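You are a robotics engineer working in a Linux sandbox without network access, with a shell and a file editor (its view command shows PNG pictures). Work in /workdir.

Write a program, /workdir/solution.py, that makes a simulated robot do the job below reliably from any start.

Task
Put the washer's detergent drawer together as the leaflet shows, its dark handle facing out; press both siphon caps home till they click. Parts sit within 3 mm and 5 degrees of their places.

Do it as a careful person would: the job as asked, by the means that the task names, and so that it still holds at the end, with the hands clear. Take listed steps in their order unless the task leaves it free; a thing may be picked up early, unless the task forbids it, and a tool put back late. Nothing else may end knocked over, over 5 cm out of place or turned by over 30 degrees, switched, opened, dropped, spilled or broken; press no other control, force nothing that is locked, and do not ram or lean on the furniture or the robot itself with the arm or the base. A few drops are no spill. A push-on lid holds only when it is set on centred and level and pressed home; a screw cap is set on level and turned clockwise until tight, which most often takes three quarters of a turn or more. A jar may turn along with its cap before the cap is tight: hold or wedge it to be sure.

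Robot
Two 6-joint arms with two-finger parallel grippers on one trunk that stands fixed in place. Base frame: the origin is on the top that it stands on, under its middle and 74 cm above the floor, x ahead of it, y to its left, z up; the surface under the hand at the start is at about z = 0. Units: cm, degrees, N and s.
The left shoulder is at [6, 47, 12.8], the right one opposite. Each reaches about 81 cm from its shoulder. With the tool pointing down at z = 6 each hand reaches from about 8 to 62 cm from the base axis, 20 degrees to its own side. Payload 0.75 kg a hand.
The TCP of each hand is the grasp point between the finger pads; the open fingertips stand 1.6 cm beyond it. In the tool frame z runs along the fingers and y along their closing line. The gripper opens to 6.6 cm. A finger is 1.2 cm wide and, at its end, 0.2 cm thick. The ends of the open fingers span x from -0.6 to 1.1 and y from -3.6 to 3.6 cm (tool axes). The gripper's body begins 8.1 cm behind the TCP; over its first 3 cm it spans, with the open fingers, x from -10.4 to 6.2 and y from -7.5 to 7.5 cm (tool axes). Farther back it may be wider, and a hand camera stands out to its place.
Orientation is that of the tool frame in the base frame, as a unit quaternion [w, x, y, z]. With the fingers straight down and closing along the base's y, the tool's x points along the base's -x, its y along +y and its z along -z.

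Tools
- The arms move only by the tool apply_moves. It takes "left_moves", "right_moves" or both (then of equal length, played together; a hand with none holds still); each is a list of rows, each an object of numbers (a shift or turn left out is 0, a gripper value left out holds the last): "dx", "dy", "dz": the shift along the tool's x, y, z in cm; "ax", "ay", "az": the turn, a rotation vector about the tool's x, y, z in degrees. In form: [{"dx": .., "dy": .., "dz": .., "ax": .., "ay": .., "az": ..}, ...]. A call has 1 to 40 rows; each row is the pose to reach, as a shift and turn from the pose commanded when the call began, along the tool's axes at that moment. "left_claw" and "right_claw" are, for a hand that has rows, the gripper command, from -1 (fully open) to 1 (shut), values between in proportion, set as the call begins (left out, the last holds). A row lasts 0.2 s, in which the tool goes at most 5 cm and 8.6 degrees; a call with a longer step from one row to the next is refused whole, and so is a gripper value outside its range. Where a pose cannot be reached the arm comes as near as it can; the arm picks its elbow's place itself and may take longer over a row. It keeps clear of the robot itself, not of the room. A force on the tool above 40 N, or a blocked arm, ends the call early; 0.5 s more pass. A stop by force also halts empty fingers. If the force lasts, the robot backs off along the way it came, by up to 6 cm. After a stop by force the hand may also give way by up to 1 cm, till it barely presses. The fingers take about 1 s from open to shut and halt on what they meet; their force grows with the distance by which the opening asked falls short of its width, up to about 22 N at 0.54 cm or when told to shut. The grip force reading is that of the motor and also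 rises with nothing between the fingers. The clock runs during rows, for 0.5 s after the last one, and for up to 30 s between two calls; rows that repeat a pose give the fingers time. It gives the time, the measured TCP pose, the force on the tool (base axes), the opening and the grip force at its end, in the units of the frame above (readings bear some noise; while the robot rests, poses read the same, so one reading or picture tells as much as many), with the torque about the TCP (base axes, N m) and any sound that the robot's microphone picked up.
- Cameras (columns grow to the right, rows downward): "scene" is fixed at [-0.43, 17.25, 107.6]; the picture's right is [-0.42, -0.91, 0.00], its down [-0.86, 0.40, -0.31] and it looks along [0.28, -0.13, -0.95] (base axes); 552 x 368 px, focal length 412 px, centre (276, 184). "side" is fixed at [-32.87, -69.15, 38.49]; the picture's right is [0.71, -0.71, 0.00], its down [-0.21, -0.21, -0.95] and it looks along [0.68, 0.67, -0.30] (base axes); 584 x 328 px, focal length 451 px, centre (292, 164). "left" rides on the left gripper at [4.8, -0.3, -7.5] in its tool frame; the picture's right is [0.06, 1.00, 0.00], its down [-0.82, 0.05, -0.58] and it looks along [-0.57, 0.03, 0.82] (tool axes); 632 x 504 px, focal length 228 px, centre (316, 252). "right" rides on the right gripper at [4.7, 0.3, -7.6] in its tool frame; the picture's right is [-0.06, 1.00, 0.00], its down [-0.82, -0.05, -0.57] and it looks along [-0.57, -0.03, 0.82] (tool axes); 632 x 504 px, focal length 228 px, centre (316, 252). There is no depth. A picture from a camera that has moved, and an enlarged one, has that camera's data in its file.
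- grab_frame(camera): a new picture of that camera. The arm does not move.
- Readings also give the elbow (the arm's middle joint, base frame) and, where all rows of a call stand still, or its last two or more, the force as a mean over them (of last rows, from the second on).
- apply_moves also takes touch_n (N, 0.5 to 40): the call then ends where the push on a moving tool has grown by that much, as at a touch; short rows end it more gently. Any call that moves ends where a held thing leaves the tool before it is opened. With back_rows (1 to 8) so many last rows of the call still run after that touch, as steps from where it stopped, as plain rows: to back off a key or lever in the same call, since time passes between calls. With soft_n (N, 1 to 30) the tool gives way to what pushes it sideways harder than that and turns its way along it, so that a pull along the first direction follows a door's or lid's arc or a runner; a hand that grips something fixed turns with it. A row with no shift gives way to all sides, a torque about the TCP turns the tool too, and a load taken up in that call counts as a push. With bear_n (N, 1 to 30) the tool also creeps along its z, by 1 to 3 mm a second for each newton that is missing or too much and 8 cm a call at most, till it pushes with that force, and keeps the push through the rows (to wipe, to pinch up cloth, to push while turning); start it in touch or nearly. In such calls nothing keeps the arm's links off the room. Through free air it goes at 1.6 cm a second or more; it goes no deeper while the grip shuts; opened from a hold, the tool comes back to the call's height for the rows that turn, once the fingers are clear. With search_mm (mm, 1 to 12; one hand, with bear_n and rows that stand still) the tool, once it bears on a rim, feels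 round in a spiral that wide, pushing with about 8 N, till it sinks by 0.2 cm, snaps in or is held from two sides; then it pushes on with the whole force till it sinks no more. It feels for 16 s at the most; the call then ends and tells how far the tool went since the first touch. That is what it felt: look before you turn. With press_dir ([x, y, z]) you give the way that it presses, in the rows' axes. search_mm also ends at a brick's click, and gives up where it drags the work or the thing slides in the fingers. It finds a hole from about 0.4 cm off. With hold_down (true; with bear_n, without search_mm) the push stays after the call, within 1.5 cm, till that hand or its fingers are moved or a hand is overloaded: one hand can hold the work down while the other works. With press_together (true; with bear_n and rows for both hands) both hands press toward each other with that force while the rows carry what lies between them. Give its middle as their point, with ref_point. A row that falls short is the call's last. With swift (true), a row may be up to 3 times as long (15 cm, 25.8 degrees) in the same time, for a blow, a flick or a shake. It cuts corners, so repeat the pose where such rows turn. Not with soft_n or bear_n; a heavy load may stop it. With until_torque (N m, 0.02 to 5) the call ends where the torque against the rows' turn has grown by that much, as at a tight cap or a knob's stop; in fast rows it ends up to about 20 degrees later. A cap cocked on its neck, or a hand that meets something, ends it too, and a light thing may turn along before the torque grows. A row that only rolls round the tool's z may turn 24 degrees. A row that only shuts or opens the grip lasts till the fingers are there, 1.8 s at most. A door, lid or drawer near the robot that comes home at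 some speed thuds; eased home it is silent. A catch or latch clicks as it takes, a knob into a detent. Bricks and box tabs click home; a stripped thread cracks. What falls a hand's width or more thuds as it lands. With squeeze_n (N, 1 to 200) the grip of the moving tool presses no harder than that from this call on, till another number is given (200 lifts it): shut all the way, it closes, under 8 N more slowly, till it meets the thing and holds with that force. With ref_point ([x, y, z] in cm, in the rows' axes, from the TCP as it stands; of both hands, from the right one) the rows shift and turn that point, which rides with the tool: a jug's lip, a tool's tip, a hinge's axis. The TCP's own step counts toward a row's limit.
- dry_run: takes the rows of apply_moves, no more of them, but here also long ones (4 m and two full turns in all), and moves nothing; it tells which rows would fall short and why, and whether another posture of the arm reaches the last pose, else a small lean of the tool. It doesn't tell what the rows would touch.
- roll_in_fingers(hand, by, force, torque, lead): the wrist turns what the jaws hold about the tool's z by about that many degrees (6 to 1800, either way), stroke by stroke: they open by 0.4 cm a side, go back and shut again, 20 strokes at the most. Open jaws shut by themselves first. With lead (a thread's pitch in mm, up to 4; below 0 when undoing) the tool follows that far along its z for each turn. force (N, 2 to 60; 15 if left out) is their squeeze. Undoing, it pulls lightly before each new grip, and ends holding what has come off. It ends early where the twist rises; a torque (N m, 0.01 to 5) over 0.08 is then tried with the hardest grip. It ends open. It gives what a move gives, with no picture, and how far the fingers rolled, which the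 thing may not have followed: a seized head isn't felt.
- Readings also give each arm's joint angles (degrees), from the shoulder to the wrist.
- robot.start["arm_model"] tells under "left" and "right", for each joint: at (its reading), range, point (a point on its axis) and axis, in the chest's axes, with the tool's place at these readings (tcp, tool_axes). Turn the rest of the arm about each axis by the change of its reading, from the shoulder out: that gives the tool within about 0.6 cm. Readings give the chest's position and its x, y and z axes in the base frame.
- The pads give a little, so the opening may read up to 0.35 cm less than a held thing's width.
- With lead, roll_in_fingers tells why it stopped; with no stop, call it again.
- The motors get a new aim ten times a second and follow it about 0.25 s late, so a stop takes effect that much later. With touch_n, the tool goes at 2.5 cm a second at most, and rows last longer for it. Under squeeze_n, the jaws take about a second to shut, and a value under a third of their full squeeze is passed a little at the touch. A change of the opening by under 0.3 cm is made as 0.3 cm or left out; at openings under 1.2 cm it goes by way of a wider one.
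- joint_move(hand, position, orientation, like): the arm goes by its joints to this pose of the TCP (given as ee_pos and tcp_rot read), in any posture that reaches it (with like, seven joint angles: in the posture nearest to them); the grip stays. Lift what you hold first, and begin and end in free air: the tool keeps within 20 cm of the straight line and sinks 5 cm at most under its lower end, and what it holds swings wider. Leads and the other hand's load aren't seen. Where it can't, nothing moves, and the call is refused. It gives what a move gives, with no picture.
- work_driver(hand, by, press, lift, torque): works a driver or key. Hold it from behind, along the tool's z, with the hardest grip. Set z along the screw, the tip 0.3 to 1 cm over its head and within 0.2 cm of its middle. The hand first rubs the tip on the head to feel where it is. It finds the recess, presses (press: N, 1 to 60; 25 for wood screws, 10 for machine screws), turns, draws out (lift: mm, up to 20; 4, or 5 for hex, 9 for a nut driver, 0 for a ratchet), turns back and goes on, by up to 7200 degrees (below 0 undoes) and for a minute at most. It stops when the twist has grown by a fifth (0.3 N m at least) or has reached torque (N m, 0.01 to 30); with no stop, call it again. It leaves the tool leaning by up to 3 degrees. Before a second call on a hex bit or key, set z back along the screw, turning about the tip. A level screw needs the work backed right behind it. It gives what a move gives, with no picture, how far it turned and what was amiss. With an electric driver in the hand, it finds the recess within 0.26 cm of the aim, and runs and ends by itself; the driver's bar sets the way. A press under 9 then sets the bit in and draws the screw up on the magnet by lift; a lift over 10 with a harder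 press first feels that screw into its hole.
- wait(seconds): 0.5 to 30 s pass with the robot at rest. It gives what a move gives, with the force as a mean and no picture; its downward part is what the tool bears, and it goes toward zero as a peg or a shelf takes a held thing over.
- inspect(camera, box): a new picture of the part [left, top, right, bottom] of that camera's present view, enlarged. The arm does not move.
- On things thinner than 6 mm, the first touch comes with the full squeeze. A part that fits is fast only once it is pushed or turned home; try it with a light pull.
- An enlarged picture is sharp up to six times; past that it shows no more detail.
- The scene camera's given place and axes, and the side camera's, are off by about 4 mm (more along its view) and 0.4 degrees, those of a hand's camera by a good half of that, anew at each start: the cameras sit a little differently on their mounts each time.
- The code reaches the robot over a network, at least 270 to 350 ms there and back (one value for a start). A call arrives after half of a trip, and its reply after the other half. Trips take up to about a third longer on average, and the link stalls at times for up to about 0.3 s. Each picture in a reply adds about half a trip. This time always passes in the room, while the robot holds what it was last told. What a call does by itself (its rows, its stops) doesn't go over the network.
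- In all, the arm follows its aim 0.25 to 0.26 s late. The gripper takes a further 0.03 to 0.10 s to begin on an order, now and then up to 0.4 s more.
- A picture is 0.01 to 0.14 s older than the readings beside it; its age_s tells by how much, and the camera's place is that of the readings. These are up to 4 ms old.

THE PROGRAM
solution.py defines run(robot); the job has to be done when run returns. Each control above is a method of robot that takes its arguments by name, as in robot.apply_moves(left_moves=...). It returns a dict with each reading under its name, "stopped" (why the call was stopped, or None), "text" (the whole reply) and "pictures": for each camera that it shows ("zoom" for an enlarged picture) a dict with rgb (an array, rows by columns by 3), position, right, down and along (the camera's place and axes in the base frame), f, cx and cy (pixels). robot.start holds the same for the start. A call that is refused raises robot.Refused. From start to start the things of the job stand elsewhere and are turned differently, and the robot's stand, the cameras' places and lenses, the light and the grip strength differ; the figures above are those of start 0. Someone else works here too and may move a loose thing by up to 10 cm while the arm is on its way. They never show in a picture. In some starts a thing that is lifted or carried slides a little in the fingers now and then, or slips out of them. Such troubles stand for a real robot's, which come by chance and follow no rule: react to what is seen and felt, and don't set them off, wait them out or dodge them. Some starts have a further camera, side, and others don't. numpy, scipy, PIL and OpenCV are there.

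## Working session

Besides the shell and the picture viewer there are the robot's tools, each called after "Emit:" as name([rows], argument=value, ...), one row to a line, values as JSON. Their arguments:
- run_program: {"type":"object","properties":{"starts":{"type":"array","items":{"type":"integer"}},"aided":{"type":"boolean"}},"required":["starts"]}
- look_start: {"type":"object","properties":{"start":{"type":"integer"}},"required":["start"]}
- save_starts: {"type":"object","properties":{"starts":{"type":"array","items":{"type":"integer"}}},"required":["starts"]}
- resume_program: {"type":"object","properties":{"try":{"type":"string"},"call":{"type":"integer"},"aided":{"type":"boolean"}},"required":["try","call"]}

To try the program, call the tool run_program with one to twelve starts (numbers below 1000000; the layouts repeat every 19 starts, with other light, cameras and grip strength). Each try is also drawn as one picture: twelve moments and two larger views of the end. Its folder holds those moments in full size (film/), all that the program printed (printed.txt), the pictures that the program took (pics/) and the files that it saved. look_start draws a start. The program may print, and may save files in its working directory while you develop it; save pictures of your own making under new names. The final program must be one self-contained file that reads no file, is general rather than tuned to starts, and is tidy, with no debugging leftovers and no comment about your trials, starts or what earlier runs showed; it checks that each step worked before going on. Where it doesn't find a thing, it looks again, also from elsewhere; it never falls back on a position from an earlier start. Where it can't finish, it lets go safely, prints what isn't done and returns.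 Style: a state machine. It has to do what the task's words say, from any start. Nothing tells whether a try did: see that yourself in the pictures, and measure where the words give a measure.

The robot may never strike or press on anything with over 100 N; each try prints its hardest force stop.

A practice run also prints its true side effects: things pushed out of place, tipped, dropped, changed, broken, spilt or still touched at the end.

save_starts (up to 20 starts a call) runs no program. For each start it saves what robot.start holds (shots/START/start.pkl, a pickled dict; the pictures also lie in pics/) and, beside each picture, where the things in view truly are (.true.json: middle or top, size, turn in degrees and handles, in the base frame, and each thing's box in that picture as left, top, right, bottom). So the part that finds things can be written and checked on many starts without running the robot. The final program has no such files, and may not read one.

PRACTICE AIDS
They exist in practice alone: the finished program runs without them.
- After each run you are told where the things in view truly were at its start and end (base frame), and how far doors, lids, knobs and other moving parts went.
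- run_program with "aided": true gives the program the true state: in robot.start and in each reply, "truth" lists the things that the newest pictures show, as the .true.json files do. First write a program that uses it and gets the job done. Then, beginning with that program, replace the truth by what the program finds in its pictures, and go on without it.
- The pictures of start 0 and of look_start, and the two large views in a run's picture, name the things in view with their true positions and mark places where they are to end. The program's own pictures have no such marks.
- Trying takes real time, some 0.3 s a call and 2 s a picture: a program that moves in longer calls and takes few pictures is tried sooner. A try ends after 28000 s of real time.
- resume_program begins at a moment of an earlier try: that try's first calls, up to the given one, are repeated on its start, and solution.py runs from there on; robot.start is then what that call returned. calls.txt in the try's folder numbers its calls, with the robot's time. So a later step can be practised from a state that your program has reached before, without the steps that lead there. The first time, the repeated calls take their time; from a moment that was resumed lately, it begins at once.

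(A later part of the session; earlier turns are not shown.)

```bash
cd /workdir && wc -l dev/p*.py && cat dev/p60_world.py
```

```text
    11 dev/p00_head.py
    78 dev/p10_geom.py
    48 dev/p15_kin.py
    51 dev/p17_calib.py
   162 dev/p20_shapes.py
   189 dev/p25_things.py
   232 dev/p30_vision.py
   219 dev/p35_find.py
    83 dev/p40_room.py
   238 dev/p45_hand.py
   294 dev/p50_plan.py
   182 dev/p60_world.py
   434 dev/p70_skills.py
   143 dev/p80_machine.py
  2364 total
# ----------------------------------------------------------------------------
# What is known of the table, and the looks that keep it up to date
# ----------------------------------------------------------------------------

NEAREST_WALL = 59.5


def globe(middle, radius):
    """Points that span a ball."""
    return middle + radius * np.r_[np.eye(3), -np.eye(3), unit(list(itertools.product((-1, 1), repeat=3)))]


class World:
    """The hands, and the things where they were last seen."""

    def __init__(self, robot):
        self.link = Link(robot)
        self.hands = [Hand(self.link, side) for side in SIDE]
        self.drawer, self.leaflet, self.holder, self.parts = make_drawer(), make_leaflet(), make_holder(), make_parts()
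        self.things = [self.leaflet, self.drawer, self.holder] + self.parts
        self.gate = next(part for part in self.parts if part.name == "gate")
        self.lenses = {name: View(picture) for name, picture in robot.start["pictures"].items()}
        self.gains = {"scene": white_balance(self.lenses["scene"].rgb)}
        self.side_wall, self.drawer_at_first, self.last_scene = NEAREST_WALL, None, None

    def other(self, hand):
        return next(other for other in self.hands if other is not hand)

    def hand_with(self, thing):
        return next((hand for hand in self.hands if hand.load is thing), None)

    def known(self, *but):
        return [thing for thing in self.things if thing.T is not None and thing not in but]

    def room(self, *but, beside=None):
        """The room without these things and what the hands hold; with the other arm, if it is for the hand `beside`."""
        held = [hand.load for hand in self.hands]
        groups = [(np.eye(4), [*FURNITURE, block(-50, 150, self.side_wall, 99, -9, 150)])]
        groups += [(thing.T, thing.shape.boxes) for thing in self.known(*but, *held)]
        if self.leaflet.T is not None:
            groups.append((self.leaflet.T @ inv(self.leaflet.rest), [block(-21, 21, LEAFLET_DEPTH - 4, 40, 0, 26)]))
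            wall = self.leaflet.T[0, 3] + LEAFLET_DEPTH
            groups.append((np.eye(4), [block(wall, wall + 20, -99, 99, -9, 150)]))
        if beside is None:
            return Room(groups)
        other = self.other(beside)
        if other.load is not None:
            groups.append((other.load.T, other.load.shape.boxes))
        return Room(groups, other.balls())

    def view(self, hand=None, around=None):
        """A picture from a hand's camera or else the scene's, enlarged around these points if any are given."""
        name = hand.side if hand else "scene"
        lens, box = self.lenses[name], None
        if around is not None:
            c = carry(inv(hand.camera() if hand else lens.told), around)
            u = np.clip(lens.project(c), 0, lens.size)
            part = max((np.ptp(u, axis=0) / lens.size).max(), 1 / 6, lens.f / max(c[:, 2].mean(), 1.0) / 40)
            if part < 0.9:
                corner = np.clip((u.min(0) + u.max(0) - part * lens.size) / 2, 0, (1 - part) * lens.size)
                box = [int(round(v)) for v in (*corner, *(corner + part * lens.size))]
        picture = self.link.picture(name, box)
        view = View(picture, Node(hand.camera()) if hand else None, self.gains.get(name, 1.0))
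        view.blind = self._arms_in(view, hand)
        if hand is None and self.last_scene is not None:
            view.compare(self.last_scene)
        return view

    def _arms_in(self, view, own):
        """Where the robot hides the table. The fingers' outline is taken from their dark paint."""
        height, width = view.blind.shape
        eye, grid = view.camera.T[:3, 3], np.stack(np.meshgrid(np.arange(1.5, width, 4), np.arange(1.5, height, 4)), -1)
        far = eye + 200 * view.rays(grid.reshape(-1, 2))
        fingers = np.concatenate([hand.balls()[:FINGER_BALLS] + (0, 0, 0, 0.25) for hand in self.hands])
        mast = MAST_AND_HEAD[np.linalg.norm(MAST_AND_HEAD[:, :3] - eye, axis=1) > 12]
        arms = np.concatenate([hand.balls()[FINGER_BALLS:] for hand in self.hands if hand is not own] + [mast])
        arms, fingers = (cv2.resize(behind_balls(eye, far, balls).reshape(grid.shape[:2]).astype(np.float32), (width, height))
                         for balls in (arms, fingers))
        dark = cv2.morphologyEx((likeness(view.soft, "dark") > 0.6).astype(np.float32), cv2.MORPH_OPEN, np.ones((3, 3)))
        return np.maximum(arms, fingers * cv2.dilate(dark, np.ones((5, 5))))

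    def find_side_wall(self, hand):
        """Look where the wood of the table ends beside a hand."""
        view, ys = self.view(hand), np.arange(NEAREST_WALL - 3, 80, 0.2)
        strip = np.array([[[x, y, 0.0] for y in ys] for x in hand.tool()[0, 3] + np.arange(-8.0, 2.0)])
        wood = view.sample(1 - likeness(view.soft, "grey"), view.pixels(strip)).mean(0) > 0.5
        self.side_wall = max(NEAREST_WALL, ys[np.argmin(wood[:-1].tolist() + [False])] - 0.5)

    def put(self, thing, T):
        """Note a thing's pose. The holder of the plates is where the gate stands."""
        if thing is self.gate and not (thing.lifted or thing.astray):
            self.holder.T = None if T is None else T @ inv(thing.rest)
        thing.T = T

    def lose(self, thing):
        """Forget a thing's pose, but not its whereabouts. The drawer is never far from where it was."""
        thing.near = thing.middle()
        if thing is not self.drawer:
            self.put(thing, None)

    def join(self, part):
        """A seated part is from then on seen as a piece of the drawer."""
        part.seated, part.T = True, None
        self.drawer.shape = Assembly(self.drawer.body, [(some.shape, some.seat) for some in self.parts if some.seated])

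    def confirm(self, thing, T, hand=None, doubtful=True):
        """Look closely at whether a thing rests near T, and if so keep its exact pose.

        A fit that has strayed from its start is tried again from where it has got to, with the lookalikes.
        """
        was, reach = thing.T, 0.6 + thing.radius / 20
        view = self.view(hand, globe(carry(T, thing.shape.middle), thing.radius + 1.5 + 1.5 * thing.astray))
        wary = thing is self.drawer or (doubtful and thing.near is not None and not thing.astray)
        for attempt, least in enumerate((0.72, 0.72, 0.68 if wary else GOOD_FIT)):
            poses = [T @ move for move in [np.eye(4), *(thing.lookalikes if doubtful or attempt else ())]]
            if thing.astray and (doubtful or attempt):
                poses += upsets(thing, T, view.camera.T[:3, 3], 20 + attempt) if attempt else self.guesses(thing, view)
            self.put(thing, T)
            quality, _ = best_fit([(view, thing)], [[(thing, start)] for start in poses], lambda: [table_tie(thing)],
                                  self.known(), reach)
            shown = Edges(view, thing, self.known()).search(4).open.sum() > min(80, 0.3 * len(Edges(view, thing).p))
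            distance, angle = gap(T, thing.T)
            if shown and quality > least and (attempt == 2 or (distance < reach and angle < 20)):
                self.put(thing, thing.T)
                thing.examined &= not thing.astray
                return True
            keep = quality > GOOD_FIT or attempt or thing.astray or not doubtful
            T = thing.T if keep else next(iter(self.guesses(thing, view)), T)
        self.put(thing, was)
        return False

    def guesses(self, thing, view):
        """Likely poses of a thing, where there is room for it. The dividers stand in the holder's outer slots."""
        rests = [thing.rest, *(thing.falls if thing.astray else ())]
        rated = [pair for rest in rests for pair in Silhouette(view, thing, self.known(self.holder), rest).guesses()]
        found = [T for rate, T in sorted(rated, key=lambda pair: -pair[0]) if rate > 0.35]
        if thing.shape.colour == "grey" and self.holder.T is not None and not thing.astray:
            found = [self.holder.T @ shift(y=y) @ thing.rest for y in (-HOLDER_PITCH, HOLDER_PITCH)] + found
        others = [other for other in self.known(thing, self.holder) if other is not self.leaflet]
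        room = self.room(thing, self.holder)
        return [T for T in found if thing is self.leaflet or (room.gap(part_balls(thing.shape, T), table=False) > -1.5 and all(
            np.linalg.norm(carry(T, thing.shape.middle) - other.middle()) > 1.5 for other in others))]

    def seek(self, thing, view, hand=None):
        """Look for a thing anywhere in a view. One that has been seen before may have fallen since."""
        if thing is self.leaflet:
            thing.T = next(iter(self.guesses(thing, view)), None)
            return thing.T is not None
        thing.examined = False
        for thing.astray in (False, True) if thing.falls and thing.near is not None else (False,):
            if any(self.confirm(thing, T, hand) for T in self.guesses(thing, view)[:3 if thing.astray else 5]):
                return True
        return False

    def scene_views(self, whole, thing):
        """Ever more trouble to find a thing: near where it was, in the whole picture, and bit by bit."""
        in_holder = thing.shape.colour == "grey" and not thing.lifted and self.holder.T is not None
        if in_holder or thing.near is not None:
            yield self.view(around=globe(self.holder.middle() if in_holder else thing.near, thing.radius + 8))
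        yield whole
        for x, y in itertools.product((28, 8, 48), (22, -22, 0, -42, 42)):
            yield self.view(around=globe(np.array([x, y, 2.0]), 15))

    def survey(self, wanted=()):
        """Check with the scene camera where everything is, `wanted` things closely. Returns what it cannot find."""
        view = self.view()
        loose = [part for part in self.parts if not part.seated and not self.hand_with(part)]
        lost = []
        for thing in [self.drawer, self.leaflet] + sorted(loose, key=lambda part: (part.shape.colour == "grey", -part.radius)):
            if thing.T is None:
                lost.append(thing)
            elif thing is not self.leaflet:
                rate = Silhouette(view, thing, self.known(self.holder), thing.T).rate()[0]
                if (thing in wanted or rate < 0.2) and not self.confirm(thing, thing.T, doubtful=False):
                    lost.append(thing)
        for thing in self.known():
            if thing in lost:
                self.lose(thing)
        missing = [thing for thing in lost if not any(self.seek(thing, some) for some in self.scene_views(view, thing))]
        if not any(thing.astray for thing in wanted):
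            self.last_scene = view
        return missing
```

```bash
cd /workdir && cat dev/p35_find.py
```

```text
# ----------------------------------------------------------------------------
# Finding a thing that rests on the table
# ----------------------------------------------------------------------------

TABLE = np.array([[-3.0, -60.0], [75.0, 62.0]])
BAD_FIT, UNTOLD, GOOD_FIT = 0.3, 0.4, 0.55
JOLTS = [pose(0.7 * way) for way in np.r_[np.eye(3), -np.eye(3)]]
QUARTER_TURNS = [pose(R=R) for R in Rotation.create_group("O").as_matrix()]


def probes(shape, rest):
    """For a shape at rest: points within it, and pairs of points beside it of which one always shows what is behind."""
    rng, sizes = np.random.default_rng(0), np.sort(shape.boxes[:, 1] - shape.boxes[:, 0])
    areas = sizes[:, 1] * sizes[:, 2]
    boxes = shape.boxes[rng.choice(len(areas), 300, p=areas / areas.sum())]
    spread = rng.uniform(0.1, 0.9, (300, 3)) if shape.rods else rng.beta(0.35, 0.35, (300, 3))
    inner = carry(rest, boxes[:, 0] + (boxes[:, 1] - boxes[:, 0]) * spread)
    upright = int(np.argmax(np.abs(rest[2, :3]) / np.ptp(shape.bounds, axis=0)))
    pairs = []
    for along, across in itertools.permutations([i for i in range(3) if i != upright]):
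        low, high = shape.bounds[:, along]
        for t, side in itertools.product(np.linspace(0.05, 0.95, 3 + int((high - low) / 3)), (0, 1)):
            pair = shape.bounds.copy()
            pair[:, along], pair[:, across] = low + t * (high - low), shape.bounds[side, across] + (1.4 * side - 0.7)
            pairs.append(pair)
    # Higher up, a wall may be behind the thing.
    pairs, top = carry(rest, pairs), inner[:, 2].min() + 11
    return inner[inner[:, 2] < top][:100], pairs[pairs[:, 0, 2] < top]


class Silhouette:
    """Rates places (x, y, yaw) of a thing that lies as at `rest`, by how well its paint fills its outline in a view."""

    def __init__(self, view, thing, others, rest):
        self.view, self.thing, self.rest, self.probes = view, thing, rest, probes(thing.body, rest)
        covered = view.cover([carry(other.T, other.shape.corners) for other in others if other is not thing])
        self.unsure = np.maximum(view.blind, covered * (view.changed < 0.5 if thing.astray else 1)) > 0
        self.paint = likeness(view.soft, thing.shape.colour).astype(np.float32)
        self.inner = np.where(self.unsure, np.float32(0.5), self.paint)
        self.outer = np.where(self.unsure, np.float32(0.25), self.paint)

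    def _values(self, image, outside, places, points):
        c, s = np.cos(np.radians(places[:, 2:])), np.sin(np.radians(places[:, 2:]))
        x, y, z = points.reshape(-1, 3).T
        moved = np.stack([places[:, :1] + c * x - s * y, places[:, 1:2] + s * x + c * y, 0 * c + z], -1)
        return self.view.sample(image, self.view.pixels(moved), outside).reshape(len(places), *points.shape[:-1])

    def rate(self, places=np.zeros((1, 3))):
        inner, pairs = self.probes
        return np.concatenate([self._values(self.inner, 0.5, some, inner).mean(1)
                               - self._values(self.outer, 0.25, some, pairs).min(2).mean(1)
                               for some in np.array_split(places, 1 + len(places) // 4000)])

    def guesses(self, count=3):
        """The best (rate, pose) pairs, from different spots."""
        inner, rng = self.probes[0], np.random.default_rng(0)
        middle, radius = inner.mean(0), np.ptp(inner[:, :2], axis=0).max() / 2
        cell = float(np.clip(np.ptp(inner[:, :2], axis=0).min() / 8, 0.5, 2.0))
        seeds = self.view.on_level(np.argwhere((self.paint > 0.4) & ~self.unsure)[:, ::-1], middle[2])[:, :2]
        seeds = np.unique(np.round(seeds[((seeds > TABLE[0]) & (seeds < TABLE[1])).all(1)] / cell), axis=0) * cell
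        if not len(seeds):
            return []
        step = min(15.0, math.degrees(1.5 * cell / radius))
        places = np.concatenate([np.c_[seeds - carry(turn("z", yaw), middle)[:2], np.full(len(seeds), yaw)]
                                 for yaw in np.arange(*(0, 360) if self.thing.astray else self.thing.yaws, step)])
        rates, found = self.rate(places), []
        for _ in range(count):
            best = places[rates.argmax()]
            rates[np.linalg.norm(places[:, :2] - best[:2], axis=1) < 3.0] = -1
            for spread in (1.0, 0.7, 0.5, 0.3, 0.15):
                near = np.r_[[best], best + spread * rng.normal(size=(200, 3)) * (cell, cell, step)]
                best = near[self.rate(near).argmax()]
            found.append((self.rate(best[None])[0], shift(*best[:2]) @ turn("z", best[2]) @ self.rest))
        return found


def table_tie(thing, cm=2.0, degrees=15.0):
    """The tie of a thing that rests on the table: it can slide and turn, but hardly tilt unless it is astray."""
    upright = np.abs(thing.T[2, :3]) > 0.8
    return Tie(thing, cm, degrees) if thing.astray else Tie(thing, np.where(upright, 0.03, cm), np.where(upright, degrees, 0.3))


def upsets(thing, T, eye, count):
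    """Poses of a fallen thing that look much like T from an eye, though higher or lower, tilted or turned over."""
    rng, core = np.random.default_rng(count), carry(T, thing.core)
    sight = (eye - core) / (eye - core)[2]
    for _ in range(count):
        tilt = from_twist(rng.normal(size=6) * (0.3, 0.3, 0, 0.25, 0.25, 0.06))
        over = turn(rng.choice(list("xyz")), rng.choice((0, 180)))
        yield pose(core + sight * (rng.uniform(0, 7.5) - core[2])) @ tilt @ pose(R=T[:3, :3]) @ over @ pose(-thing.core)


def slipped(T, tool, x, z, angle):
    """The pose T of a held thing once it has slid and turned between the fingertips of a tool."""
    tips = tool @ shift(z=FINGERTIP - 0.4)
    return tips @ shift(x=x, z=z) @ turn("y", angle) @ inv(tips) @ T


def overlaps(thing, others):
    """Whether a thing would lie within the table or another thing, even if it were a little higher."""
    points = carry(shift(z=0.5) @ thing.T, thing.core + 0.8 * (probes(thing.body, np.eye(4))[0] - thing.core))
    within = points[:, 2] < 0
    for other in others:
        if other is not thing:
            local = carry(inv(other.T), points)[:, None]
            within |= ((local > other.shape.boxes[:, 0]) & (local < other.shape.boxes[:, 1])).all(2).any(1)
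    return within.mean() > 0.03


def soundness(edges):
    """How well edges bear a fit out, from 0 to 1: on the whole, and for the shift that they tell worst.

    With few points to go by it stays near UNTOLD. One view need not tell the height.
    """
    supports = [e.support() for e in edges]
    sure, ways = (np.concatenate(c) for c in zip(*supports))
    ways = ways[:, :2 if len(edges) == 1 else 3]
    prior = 3 * np.eye(ways.shape[1])
    seen, fitting = ways.T @ ways + prior, ways.T @ (ways * sure[:, None]) + UNTOLD * prior
    worst = np.linalg.eigvals(np.linalg.solve(seen, fitting)).real.min()
    return float(np.mean([(some.sum() + 10 * UNTOLD) / (len(some) + 10) for some, _ in supports]) + worst) / 2


def best_fit(pairs, starts, make_ties, others, reach, enough=1.0, loyal=False):
    """Fit from each start, a list of (node, pose), and keep the best; returns the first thing's soundness and the covariance.

    It ends where that is `enough`. If `loyal`, the first start is given up only for a fit that is clearly better.
    """
    things, results = list(dict.fromkeys(thing for _, thing in pairs)), []
    for count, start in enumerate(starts):
        for node, T in start:
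            node.T = T
        ties = make_ties()
        edges, covariance = fit(pairs, ties, others, reach)
        rates = [0.0 if thing.astray and overlaps(thing, others) else soundness([e for e in edges if e.part is thing])
                 for thing in things]
        if not (loyal and results) or (rates[0] > GOOD_FIT + 0.05 and sum(rates) > sum(results[0][0]) + 0.1):
            results.append((rates, covariance, [(tie.node, tie.node.T) for tie in ties]))
        rates, covariance, poses = max(results, key=lambda result: sum(result[0]))
        if rates[0] > enough - 0.005 * count:
            break
    for node, T in poses:
        node.T = T
    return rates[0], covariance


def refit(views, thing, others):
    """Fit a thing on the table, which may have slid a little, and the hands' cameras that see it."""
    level = turn("z", yaw_of(thing.T @ inv(thing.rest)))
    slides = [pose(carry(level, (far * x, far * y, 0))) for far in (0.6, 1.3, 2.2) for x, y in ((1, 0), (-1, 0), (0, 1), (0, -1))]
    first = [(node, node.T) for node in [thing] + [view.camera for view in views]]
    starts = [first] + [first + [(thing, slide @ thing.T)] for slide in slides]
    starts[5:5] = [first + [(view.camera, jolt @ view.camera.T)] for view in views for jolt in JOLTS]
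    return best_fit([(view, thing) for view in views], starts,
                    lambda: [Tie(view.camera, 0.2, 0.25) for view in views] + [table_tie(thing, 0.5, 5)],
                    others, 0.7, 0.8, loyal=True)[0]


def refit_astray(views, part, poses, others):
    """Fit a part that may lie in any of these ways, or be turned over from the best of them."""
    cameras = [(view.camera, view.camera.T) for view in views[1:]]
    for _ in range(2):
        quality, _ = best_fit([(view, part) for view in views], [cameras + [(part, T)] for T in poses],
                              lambda: [table_tie(part)] + [Tie(camera, 0.12, 0.15) for camera, _ in cameras], others, 1.0)
        poses = [part.T @ pose(part.core) @ over @ pose(-part.core) for over in QUARTER_TURNS]
        poses += [jolt @ part.T for jolt in JOLTS]
    return quality


def held_tie(part, hold, base):
    """The tie of a part between flat fingers: it can slide and turn along them, but not across."""
    across = np.abs(hold.T[:3, 1]) > 0.8
    return Tie(part, np.where(across, 0.03, 0.3), np.where(across, 4, 0.2), base=base)


def refit_held(views, part, drawer, tool, hold, others):
    """Fit a part that may have slid or turned between the fingertips of a tool, and the camera of that tool."""
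    slips = itertools.product((0, 0.8, -0.8, 1.6, -1.6), (0, 0.7, -0.7, 1.4), (0, 8, -8, 17, -17, 28, -28, 40, -40))
    slips = sorted(slips, key=lambda slip: abs(slip[0]) + abs(slip[1]) + abs(slip[2]) / 22)[:70]
    eye = views[0].camera
    starts = [[(eye, eye.T), (part, slipped(part.T, tool, *slip))] for slip in slips]
    starts[1:1] = [[(eye, jolt @ eye.T), (part, jolt @ part.T)] for jolt in JOLTS]
    return best_fit([(view, part) for view in views] + [(views[0], drawer)], starts,
                    lambda: [Tie(eye, 0.15, 0.15), held_tie(part, hold, eye)], others, 0.6, 0.75, True)[0]


def refit_seated(views, part, others):
    """Fit a part that should be in its seat, but may stand higher or ride up at one side."""
    rises = [shift(z=z) for z in (0, 0.7, 1.4, 2.2)]
    rises += [pose(foot) @ from_twist([0, 0, 0, *np.cross(UP, foot) * rise / (2 * foot @ foot)]) @ pose(-foot)
              for rise in (0.8, 1.6) for foot in part.feet if foot @ foot > 1.5]
    starts = [[(part, part.T @ rise)] for rise in rises]
    return best_fit([(view, part) for view in views], starts, lambda: [Tie(part, (0.06, 0.06, 0.2), (0.6, 0.6, 0.3))],
                    others, 0.4, 0.7, True)[0]


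def facing(view, part, face, others):
    """1 if the part lies the way round it is thought to, -1 if the other way, and 0 if the view does not tell."""
    for sign, T in ((1, part.T), (-1, part.T @ face.backward)):
        eye = view.camera.T[:3, 3]
        if unit(carry(inv(T), eye) - face.spots.mean(0)) @ face.normal < 0.35:
            continue
        levels = []
        for points in (carry(T, face.spots), carry(T, face.ground)):
            pixels = view.pixels(points)[None]
            seen = (view.sample(view.blind, pixels, outside=1)[0] < 0.05) & in_sight(eye, points, others, part)
            levels.append(np.median(view.sample(view.soft, pixels)[0].max(1)[seen]) if seen.mean() > 0.55 else np.nan)
        ratio = levels[0] / levels[1]
        return sign if ratio < 0.62 else -sign if ratio > 0.8 else 0
    return 0


def in_sight(eye, points, things, but=None):
    """Which points no thing hides from an eye."""
    seen = np.ones(len(points), bool)
    for thing in things:
        if thing is not but:
            seen &= thing.shape.hit(carry(inv(thing.T), eye), carry(inv(thing.T), points)) > 1
    return seen
```

```bash
cd /workdir && cat dev/p70_skills.py
```

```text
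# ----------------------------------------------------------------------------
# What the hands can do
# ----------------------------------------------------------------------------

PRESS_GRIPS = top_grips(shift(z=CAP_LENGTH + 0.5), 0.0, (0, 12, 24, 36))
LOOKOUTS = ((30, 5), (20, 30), (45, 25), (50, 0), (8, 12))
RIM_POINTS = np.array([[x, y, RIM] for x in (-8.5, 0, 8.5) for y in (-10, -3.3, 3.3, 10) if x or abs(y) == 10])


def height(part, place):
    """How far the highest foot of a part is above a place."""
    return carry(inv(place) @ part.T, part.feet)[:, 2].max()


class Skills:
    """Single steps of the job. Each checks its result and raises Trouble if that is wrong."""

    def __init__(self, world):
        self.world, self.rng = world, np.random.default_rng(0)

    def home(self, hand):
        return pose((26, -47 * SIDE[hand.side], 27)) @ tool_down(0)

    def go(self, hand, goals, margin=MARGIN):
        """Take the arm through free air to the first of these joint readings that it can get to."""
        room = self.world.room(beside=hand)
        for least, goal in itertools.product((margin + 1.0, margin, margin / 2), goals):
            route = None if goal is None else plan_route(hand, room, goal, self.rng, least)
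            if route:
                return hand.travel(route)
        raise Trouble(f"the {hand.side} arm finds no free way")

    def go_to(self, hand, T):
        self.go(hand, [hand.calibration.readings_for(T)])

    def is_home(self, hand):
        return gap(hand.tool(), self.home(hand))[0] < 6

    def go_home(self, *hands):
        for hand in hands or sorted(self.world.hands, key=lambda hand: hand.load is not None):
            if not self.is_home(hand):
                self.go_to(hand, self.home(hand))

    def sight(self, hand, view):
        """Take over where a view's camera has turned out to be."""
        hand.drift = view.camera.T @ inv(hand.calibration.camera(hand.joints()))
        hand.track_load()

    def calibrate(self, hand):
        """Learn how the arm truly stands, from looks at the drawer in varied postures."""
        world, calibration, drawer = self.world, hand.calibration, self.world.drawer
        for _ in range(10):
            margin = 2.5 if len(calibration.sightings) > 1 else 5.0
            fault = lambda q, eye: -0.4 * np.linalg.slogdet(calibration.doubt(q))[1]
            self.go(hand, viewpoints(hand, world.room(beside=hand), drawer.middle(), self.rng, fault,
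                                     (24, 34), (0, 45), margin), margin)
            view = world.view(hand, globe(drawer.middle(), drawer.radius + margin))
            if hand.side not in world.gains:
                world.gains[hand.side] = white_balance(view.rgb)
                view = world.view(hand, globe(drawer.middle(), drawer.radius + margin))
            q, told = hand.joints(), view.camera.T
            errors = [np.zeros(6), *self.rng.multivariate_normal(np.zeros(6), calibration.doubt(q), 14)]
            quality, covariance = best_fit([(view, drawer)], [[(view.camera, told @ from_twist(e))] for e in errors],
                                           lambda: [Tie(view.camera, 2, 5)], world.known(), 2.4, 0.85)
            if quality > 0.7:
                calibration.learn(q, view.camera.T, covariance)
            if calibration.is_done():
                return
        raise Trouble(f"the {hand.side} camera does not see the drawer well")

    def search(self, thing):
        """Look for a thing all over the table with the hands' cameras."""
        world = self.world
        first = [] if thing.near is None else [thing.near * (1, 1, 0)]
        for hand in sorted(world.hands, key=lambda hand: SIDE[hand.side] * first[0][1] if first else 0):
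            for spot in first + [np.array([x, -SIDE[hand.side] * y, 0.0]) for x, y in LOOKOUTS]:
                goals = viewpoints(hand, world.room(beside=hand), spot, self.rng, lambda q, eye: 0, (28, 42), (0, 40), 6.0)
                if goals:
                    self.go(hand, goals, 6.0)
                    if world.seek(thing, world.view(hand), hand):
                        return True
            self.go_home(hand)
        return False

    def look(self, hands, thing, around=None):
        """Find a thing that rests on the table, and the hands relative to it. Returns their views."""
        world, was = self.world, thing.T
        views = [world.view(hand, globe(thing.middle(), thing.radius + 2.0) if around is None else around) for hand in hands]
        quality = refit(views, thing, world.known())
        if quality < (GOOD_FIT if gap(was, thing.T)[0] > 0.5 else UNTOLD - 0.05):
            thing.T = was
            raise Trouble(f"the {thing.name} is not where it was")
        world.put(thing, thing.T)
        for hand, view in zip(hands, views):
            self.sight(hand, view)
        return views

    def locate(self, hand, part):
        """Find by close looks from two sides how a part lies that has gone astray; tells if it could."""
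        world, was, holder, views = self.world, part.T, self.world.hand_with(part), []
        others, arm = world.known(part), world.other(hand).balls()
        if holder:
            poses = [slipped(was, holder.tool(), 0, z, angle) for z in (0, 0.8) for angle in range(-90, 91, 6)]
        else:
            poses = [was, *upsets(part, was, world.lenses["scene"].told[:3, 3], 100)]

        def fault(q, eye):
            corners, way = carry(part.T, part.shape.corners), unit(eye - part.middle())
            seen = in_sight(eye, corners + UP, others) & ~behind_balls(eye, corners, arm)
            alike = sum(way @ unit(view.camera.T[:3, 3] - part.middle()) for view in views)
            return 5 * (alike - seen.mean() - np.abs(way @ part.T[:3, :3]).min())

        for _ in range(2):
            goals = viewpoints(hand, world.room(beside=hand), part.middle(), self.rng, fault, (22, 32), (10, 65), 4.0)
            if not goals:
                break
            self.go(hand, goals)
            views.append(world.view(hand, globe(part.middle(), part.radius + (7.0 if holder else 4.0))))
            quality = refit_astray(views, part, poses, others)
            poses.insert(0, part.T)
            if quality < GOOD_FIT:
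                part.T = was
            elif len(views) == 2:
                return True
        part.T = was
        return False

    def check_face(self, hand, part, face):
        """Turn a part's pose the right way round by a look at either of two telling sides; tells if it could."""
        world, others = self.world, self.world.known(part)

        def fault(q, eye):
            costs = []
            for T in (part.T, part.T @ face.backward):
                spots = carry(T, face.spots)
                angle = angle_between(eye - spots.mean(0), T[:3, :3] @ face.normal)
                hidden = 1 - np.mean([in_sight(eye + 2.5 * jolt[:3, 3], spots, others) for jolt in JOLTS])
                costs.append(math.inf if angle > 64 else abs(angle - 36) / 15 + 10 * hidden)
            return min(costs)

        goals = viewpoints(hand, world.room(beside=hand), part.middle(), self.rng, fault, (19, 34), (25, 65))
        for first in range(0, min(len(goals), 4), 3):
            self.go(hand, goals[first:])
            verdict = facing(self.look([hand], part)[0], part, face, others)
            if verdict:
                part.T = part.T if verdict > 0 else part.T @ face.backward
                return True
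        return False

    def examine(self, part):
        """Find out how a part lies, and which way round, with whichever hand can see that."""
        checks = [functools.partial(self.check_face, face=face) for face in part.faces]
        checks = [self.locate] + checks if part.astray else checks[-1:]
        for hand in sorted(self.world.hands, key=lambda hand: SIDE[hand.side] * part.T[1, 3]):
            while checks and checks[0](hand, part):
                checks.pop(0)
            if checks:
                self.go_home(hand)
        if checks and part.astray:
            raise Trouble(f"cannot see how the {part.name} has fallen")
        part.examined = not checks

    def take(self, move):
        """Grip a thing that rests on the table or in the other hand."""
        hand, thing, grip, other = move.hand, move.thing, move.grip, self.world.other(move.hand)
        like = inv(thing.T) @ move.start
        if other.load is not thing:
            self.go_home(other)
        hand.open(grip.wide)
        self.go_to(hand, stood_off(move.start @ grip.T))
        self.look([hand], thing)
        hand.step(stood_off(thing.T @ like @ grip.T, 2.5), rests=1, learn=True)
        view, = self.look([hand], thing)
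        if thing.examined and any(facing(view, thing, face, self.world.known()) < 0 for face in thing.faces[-1:]):
            thing.examined = False
            raise Trouble(f"the {thing.name} lies the other way round")
        self.close_on(move, thing.T @ like)

    def close_on(self, move, T):
        """Bring the open fingers around the thing of a move, which is at T, and shut them.

        To catch the edges of a thing that lies flat, the fingertips go down till they touch what it lies on.
        """
        hand, thing, grip, aim = move.hand, move.thing, move.grip, T @ move.grip.T
        hand.settle(aim, 0.15, way=aim[:3, 2], tries=4)
        if thing.astray and grip in thing.odd_grips:
            hand.step(stood_off(aim, -0.35), pace=0.08, rests=2)
        tool = hand.tool()
        hand.shut()
        if not hand.is_closed_on(grip) or hand.opening() > grip.width + 0.1:
            raise Trouble(f"the fingers have not closed on the {thing.name}")
        hand.load, hand.hold = thing, grip
        hand.regrip(inv(T) @ tool)
        thing.astray &= grip not in thing.grips

    def hand_over(self, giver):
        """Have the other hand take the held part by a proper grip. On the way it may swing in the fingertips."""
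        world, part, taker = self.world, giver.load, self.world.other(giver)
        for _ in range(3):
            places = (pose(self.rng.uniform((20, -18, 18), (42, 18, 34)), attitude) @ pose(-part.shape.middle)
                      for attitude in Rotation.from_quat(self.rng.normal(size=(8000, 4))).as_matrix())
            meeting = plan_meeting(world, giver, places)
            if meeting is None:
                break
            self.go_home(taker)
            self.go_to(giver, meeting.end @ giver.grip)
            if not self.locate(taker, part):
                raise Trouble(f"the {part.name} is not to be seen")
            giver.grip = inv(part.T) @ giver.tool()
            meeting = plan_meeting(world, giver, [part.T])
            if meeting:
                self.take(meeting)
                return self.let_go(giver)
        raise Trouble(f"the hands find no place to pass on the {part.name}")

    def drag(self, move):
        """Slide a fallen part over the table under the shut fingertips."""
        hand, part = move.hand, move.thing
        start, end = move.start @ move.grip.T, move.end @ move.grip.T
        self.go_home(self.world.other(hand))
        hand.shut()
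        self.go_to(hand, stood_off(start))
        self.look([hand], part)
        hand.settle(start, 0.3, hand.TIPS[:1], tries=3)
        hand.step(shift(z=-1.1) @ start, pace=0.08, rests=2)
        hand.step(shift(z=-1.1) @ end, pace=0.15, rests=1)
        hand.step(shift(z=4.0) @ end, pace=0.3, rests=1)
        part.T, part.examined = move.end, False

    def lift(self, hand):
        """Raise the held part straight up, out of whatever it stands in. If the drawer comes along, leave it be."""
        world, part, start = self.world, hand.load, hand.tool()
        balls = moved_balls(start, hand.load_balls())
        at_drawer = Room([(world.drawer.T, [world.drawer.shape.bounds])]).gap(balls, table=False) < 0.5
        rise = (8.0 if at_drawer else 4.2) - balls[:, 2].min()
        part.lifted = True
        if rise > 0:
            hand.step(shift(z=rise) @ start, pace=0.3, rests=1)
        if at_drawer and rise > 3.5:
            try:
                self.look([hand], world.drawer)
            except Trouble:
                hand.step(start, pace=0.15, rests=1)
                self.let_go(hand)
                world.lose(part)
                raise

    def let_go(self, hand):
        hand.open(hand.hold.loose)
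        hand.step(stood_off(hand.tool(), 2.0), pace=0.3)
        hand.step(stood_off(hand.tool(), STAND_OFF - 2.0), rests=1)

    def touch_down(self, move):
        """Set the held part on the table, which also rights it between the fingers."""
        hand = move.hand
        grip = hand.hold.T if hand.is_askew() else hand.grip
        T = move.end @ grip
        sunk = -moved_balls(T, hand.load_balls())[:, 2].min()
        self.go_to(hand, shift(z=3.5 + sunk) @ T)
        hand.settle(shift(z=0.8 + sunk) @ T, 0.25, tries=3)
        hand.step(shift(z=-0.15) @ T, pace=0.08, rests=2)
        hand.regrip(grip)

    def put_away(self, hand):
        """Leave the held part on a free spot of the table."""
        world, part = self.world, hand.load
        move = plan_parking([hand], world.room(), part, pickings(world, part), {}, self.rng)
        if move is None:
            raise Trouble(f"there is no room for the {part.name}")
        self.touch_down(move)
        self.let_go(hand)

    def post_watcher(self, hand, seat):
        """Have the other hand watch, from the side, how the held part meets the drawer."""
        world, part, watcher = self.world, hand.load, self.world.other(hand)
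        places = [shift(z=height) @ seat for height in (part.let_go, part.hurdles[0] + 0.5)]
        poses = [place @ hand.grip for place in places]
        arms = [arm_balls(hand.links(hand.reach(T)), FULL_OPENING / 2) for T in poses + [stood_off(poses[0])]]
        room = world.room(beside=watcher)
        room = Room(room.groups, np.concatenate([room.balls, *arms]))
        clouds = [carry(place, part.shape.corners) for place in places] + [carry(world.drawer.T, RIM_POINTS)]
        others, across, lens = world.known(part), poses[0][:3, 1], world.lenses[watcher.side]
        middle = np.concatenate(clouds[:2]).mean(0)

        def fault(q, eye):
            links, cost = watcher.calibration.links(q), 0.0
            fingers = arm_balls(links, FULL_OPENING)[:FINGER_BALLS]
            for weight, points, arm in zip((3, 7, 3), clouds, (arms[0], arms[1], arms[1])):
                pixels = lens.project(carry(inv(links[3] @ watcher.calibration.mount()), points))
                seen = ((pixels > 15) & (pixels < lens.size - 15)).all(1) & ~behind_balls(eye, points, np.r_[arm, fingers])
                cost += weight * (1 - (seen & in_sight(eye, points + 0.2 * unit(eye - points), others)).mean())
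            way = eye - middle
            cost += 8 * ramp(abs(unit(way) @ across), 0.55, 0.1) - 2 * abs(unit(way) @ across)
            return cost + abs(angle_between(way, UP) - 50) / 25 + np.linalg.norm(way) / 14

        watcher.open(FULL_OPENING)
        self.go(watcher, viewpoints(watcher, room, middle, self.rng, fault, (19, 36), (25, 70)))

    def watch(self, hand, part):
        """Both hands' views of a part at the drawer, which also tell where the hands and the drawer are."""
        world = self.world
        around = np.r_[globe(part.middle(), part.radius + 1.5), globe(carry(world.drawer.T, part.seat[:3, 3]), 9.0)]
        return self.look([hand, world.other(hand)], world.drawer, around)

    def observe(self, hand):
        """Find how the held part stands to the drawer. While little of it shows, it is taken to be where it was."""
        world, part = self.world, hand.load
        hand.regrip(hand.grip)
        views = self.watch(hand, part)
        quality = refit_held(views, part, world.drawer, hand.tool(), hand.hold, world.known())
        if quality < GOOD_FIT:
            hand.track_load()
            if quality < BAD_FIT:
                raise Trouble(f"the {part.name} is not to be seen")
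            return
        ties = [Tie(view.camera, 0.1, 0.15) for view in views] + [held_tie(part, hand.hold, views[0].camera)]
        fit([(view, thing) for view in views for thing in (part, world.drawer)], ties, world.known(), 0.15)
        hand.grip = inv(part.T) @ views[0].camera.T @ inv(hand.calibration.mount())
        for some, view in zip((hand, world.other(hand)), views):
            self.sight(some, view)

    def lower(self, hand, place, level, end):
        """Lower the held part, which is aimed at a level above a place, to the height `end` or till it meets resistance."""
        free = hand.bearing()

        def blocked():
            return hand.bearing() > free + 7 or height(hand.load, place) > level + 0.9

        while height(hand.load, place) > end + 0.15:
            level -= float(np.clip(height(hand.load, place) - end, 0.2, 1.2))
            hand.step(shift(z=level) @ place @ hand.grip, pace=0.08, rests=2)
            if blocked():
                hand.send([], rests=6)
                if blocked():
                    break
        return level

    def line_up(self, hand, aim, hurdle):
        """Hold the part just over a hurdle, as exactly as the arm can; `aim` is its place in the drawer's frame."""
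        world, part = self.world, hand.load
        hand.approach(shift(z=hurdle + 1.2) @ world.drawer.T @ aim @ hand.grip)
        self.observe(hand)
        if hand.is_askew():
            raise Trouble(f"the {part.name} has turned in the fingers")
        T = shift(z=hurdle + 0.5) @ world.drawer.T @ aim @ hand.grip
        hand.settle(T, 0.05 + 0.005 * part.radius, carry(inv(hand.grip), part.feet))

    def insert(self, move):
        """Set the held part into the drawer. Wherever it catches, line it up anew, against the way that it strayed."""
        hand, part, drawer = move.hand, move.thing, self.world.drawer
        like = inv(drawer.T) @ move.end
        self.go_to(hand, shift(z=part.hurdles[0] + 3.0) @ move.end @ hand.grip)
        self.post_watcher(hand, move.end)
        self.observe(hand)
        hurdle, misses, against = part.hurdles[0], 0, np.zeros(3)
        while misses < 10:
            round_about = carry(turn("z", 137 * misses), (0.015 * max(misses - 2, 0), 0, 0))
            aim = pose(against + round_about) @ part.bias @ like
            self.line_up(hand, aim, hurdle)
            level = self.lower(hand, drawer.T @ aim, hurdle + 0.5, max(hurdle - 0.7, part.let_go - 0.2))
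            self.observe(hand)
            strayed = (inv(drawer.T) @ part.T - part.bias @ like)[:3, 3] * (1, 1, 0)
            ahead = [h for h in part.hurdles if h < hurdle - 0.5]
            end = ahead[0] + 1.6 if ahead else part.let_go - 0.2
            if end + 0.4 < height(part, drawer.T @ like) < hurdle - 0.25:
                hand.step(shift(z=level) @ drawer.T @ like @ hand.grip, pace=0.08, rests=2)
                self.lower(hand, drawer.T @ like, level, end)
                self.observe(hand)
            reached, too_deep = height(part, drawer.T @ like), hand.hold.T[2, 3] - hand.grip[2, 3]
            if reached < part.let_go + 0.4 + np.clip(too_deep - 0.5, 0, 1):
                return
            if ahead and reached < end + 0.5:
                hurdle = ahead[0]
            else:
                hurdle = max([reached] + [h for h in part.hurdles if h < reached + 1.8])
                misses, against = misses + 1, np.clip(0.7 * against - 0.5 * strayed, -0.2, 0.2)
        raise Trouble(f"the {part.name} does not go in")

    def release(self, move):
        """Let go of a part in the drawer; tells whether it sits in its place."""
        world, part = self.world, move.thing
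        like = min((part.seat @ twin for twin in part.twins), key=lambda T: gap(world.drawer.T @ T, part.T)[1])
        self.let_go(move.hand)
        part.T = world.drawer.T @ like
        views = self.watch(move.hand, part)
        part.T = seat = world.drawer.T @ like
        quality = refit_seated(views, part, world.known())
        if quality < BAD_FIT:
            raise Trouble(f"the {part.name} is not in the drawer")
        return quality < GOOD_FIT or height(part, seat) < 0.3

    def retake(self, move):
        """Grip a part again that has been let go of in the drawer."""
        move.hand.step(stood_off(move.thing.T @ move.grip.T, 2.5), rests=1)
        self.close_on(move, move.thing.T)

    def press(self, cap):
        """Press a cap down with the shut fingertips, ever harder till it clicks."""
        world, seat = self.world, self.world.drawer.T @ cap.seat
        options = holds(world.hands, world.room(), cap, seat, itertools.product(world.hands, PRESS_GRIPS), letting_go=True)
        if not options:
            raise Trouble(f"no hand reaches the top of the {cap.name}")
        (hand, grip), (_, like) = min(options.items(), key=lambda item: item[1][0])
        over_cap, clicks = inv(world.drawer.T) @ like @ grip.T, world.link.clicks
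        self.go_home(world.other(hand))
        hand.shut()
        self.go_to(hand, shift(z=3.0) @ world.drawer.T @ over_cap)
        self.look([hand], world.drawer)
        T = world.drawer.T @ over_cap
        hand.settle(T, 0.15, hand.TIPS[:1], tries=4)
        hand.step(shift(z=-0.8) @ T, pace=0.08, rests=2)
        for force in (8, 12, 16, 20, 25, 30):
            if world.link.clicks == clicks:
                hand.push(-force * UP)
        hand.step(shift(z=3.0) @ T, pace=0.3, rests=1)

    def shove(self, move):
        """Slide the held drawer over the table."""
        hand = move.hand
        for _ in range(2):
            hand.step(shift(z=0.1) @ move.end @ hand.grip, pace=0.15, rests=1)
        self.let_go(hand)
        self.world.put(move.thing, move.end)

    def get_clear(self, hand):
        """Draw a hand straight back from whatever it is near, with its part if it still has one."""
        if isinstance(hand.load, Part):
            hand.shut()
            if hand.is_closed_on(hand.hold):
                return self.lift(hand)
            self.world.lose(hand.load)
        hand.open(min(FULL_OPENING, hand.opening() + 1.0))
        if self.world.room(beside=hand).clearance(hand.links(), hand.opening()) < 2.5:
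            hand.step(stood_off(hand.tool(), 4.0), pace=0.3, rests=1)
```

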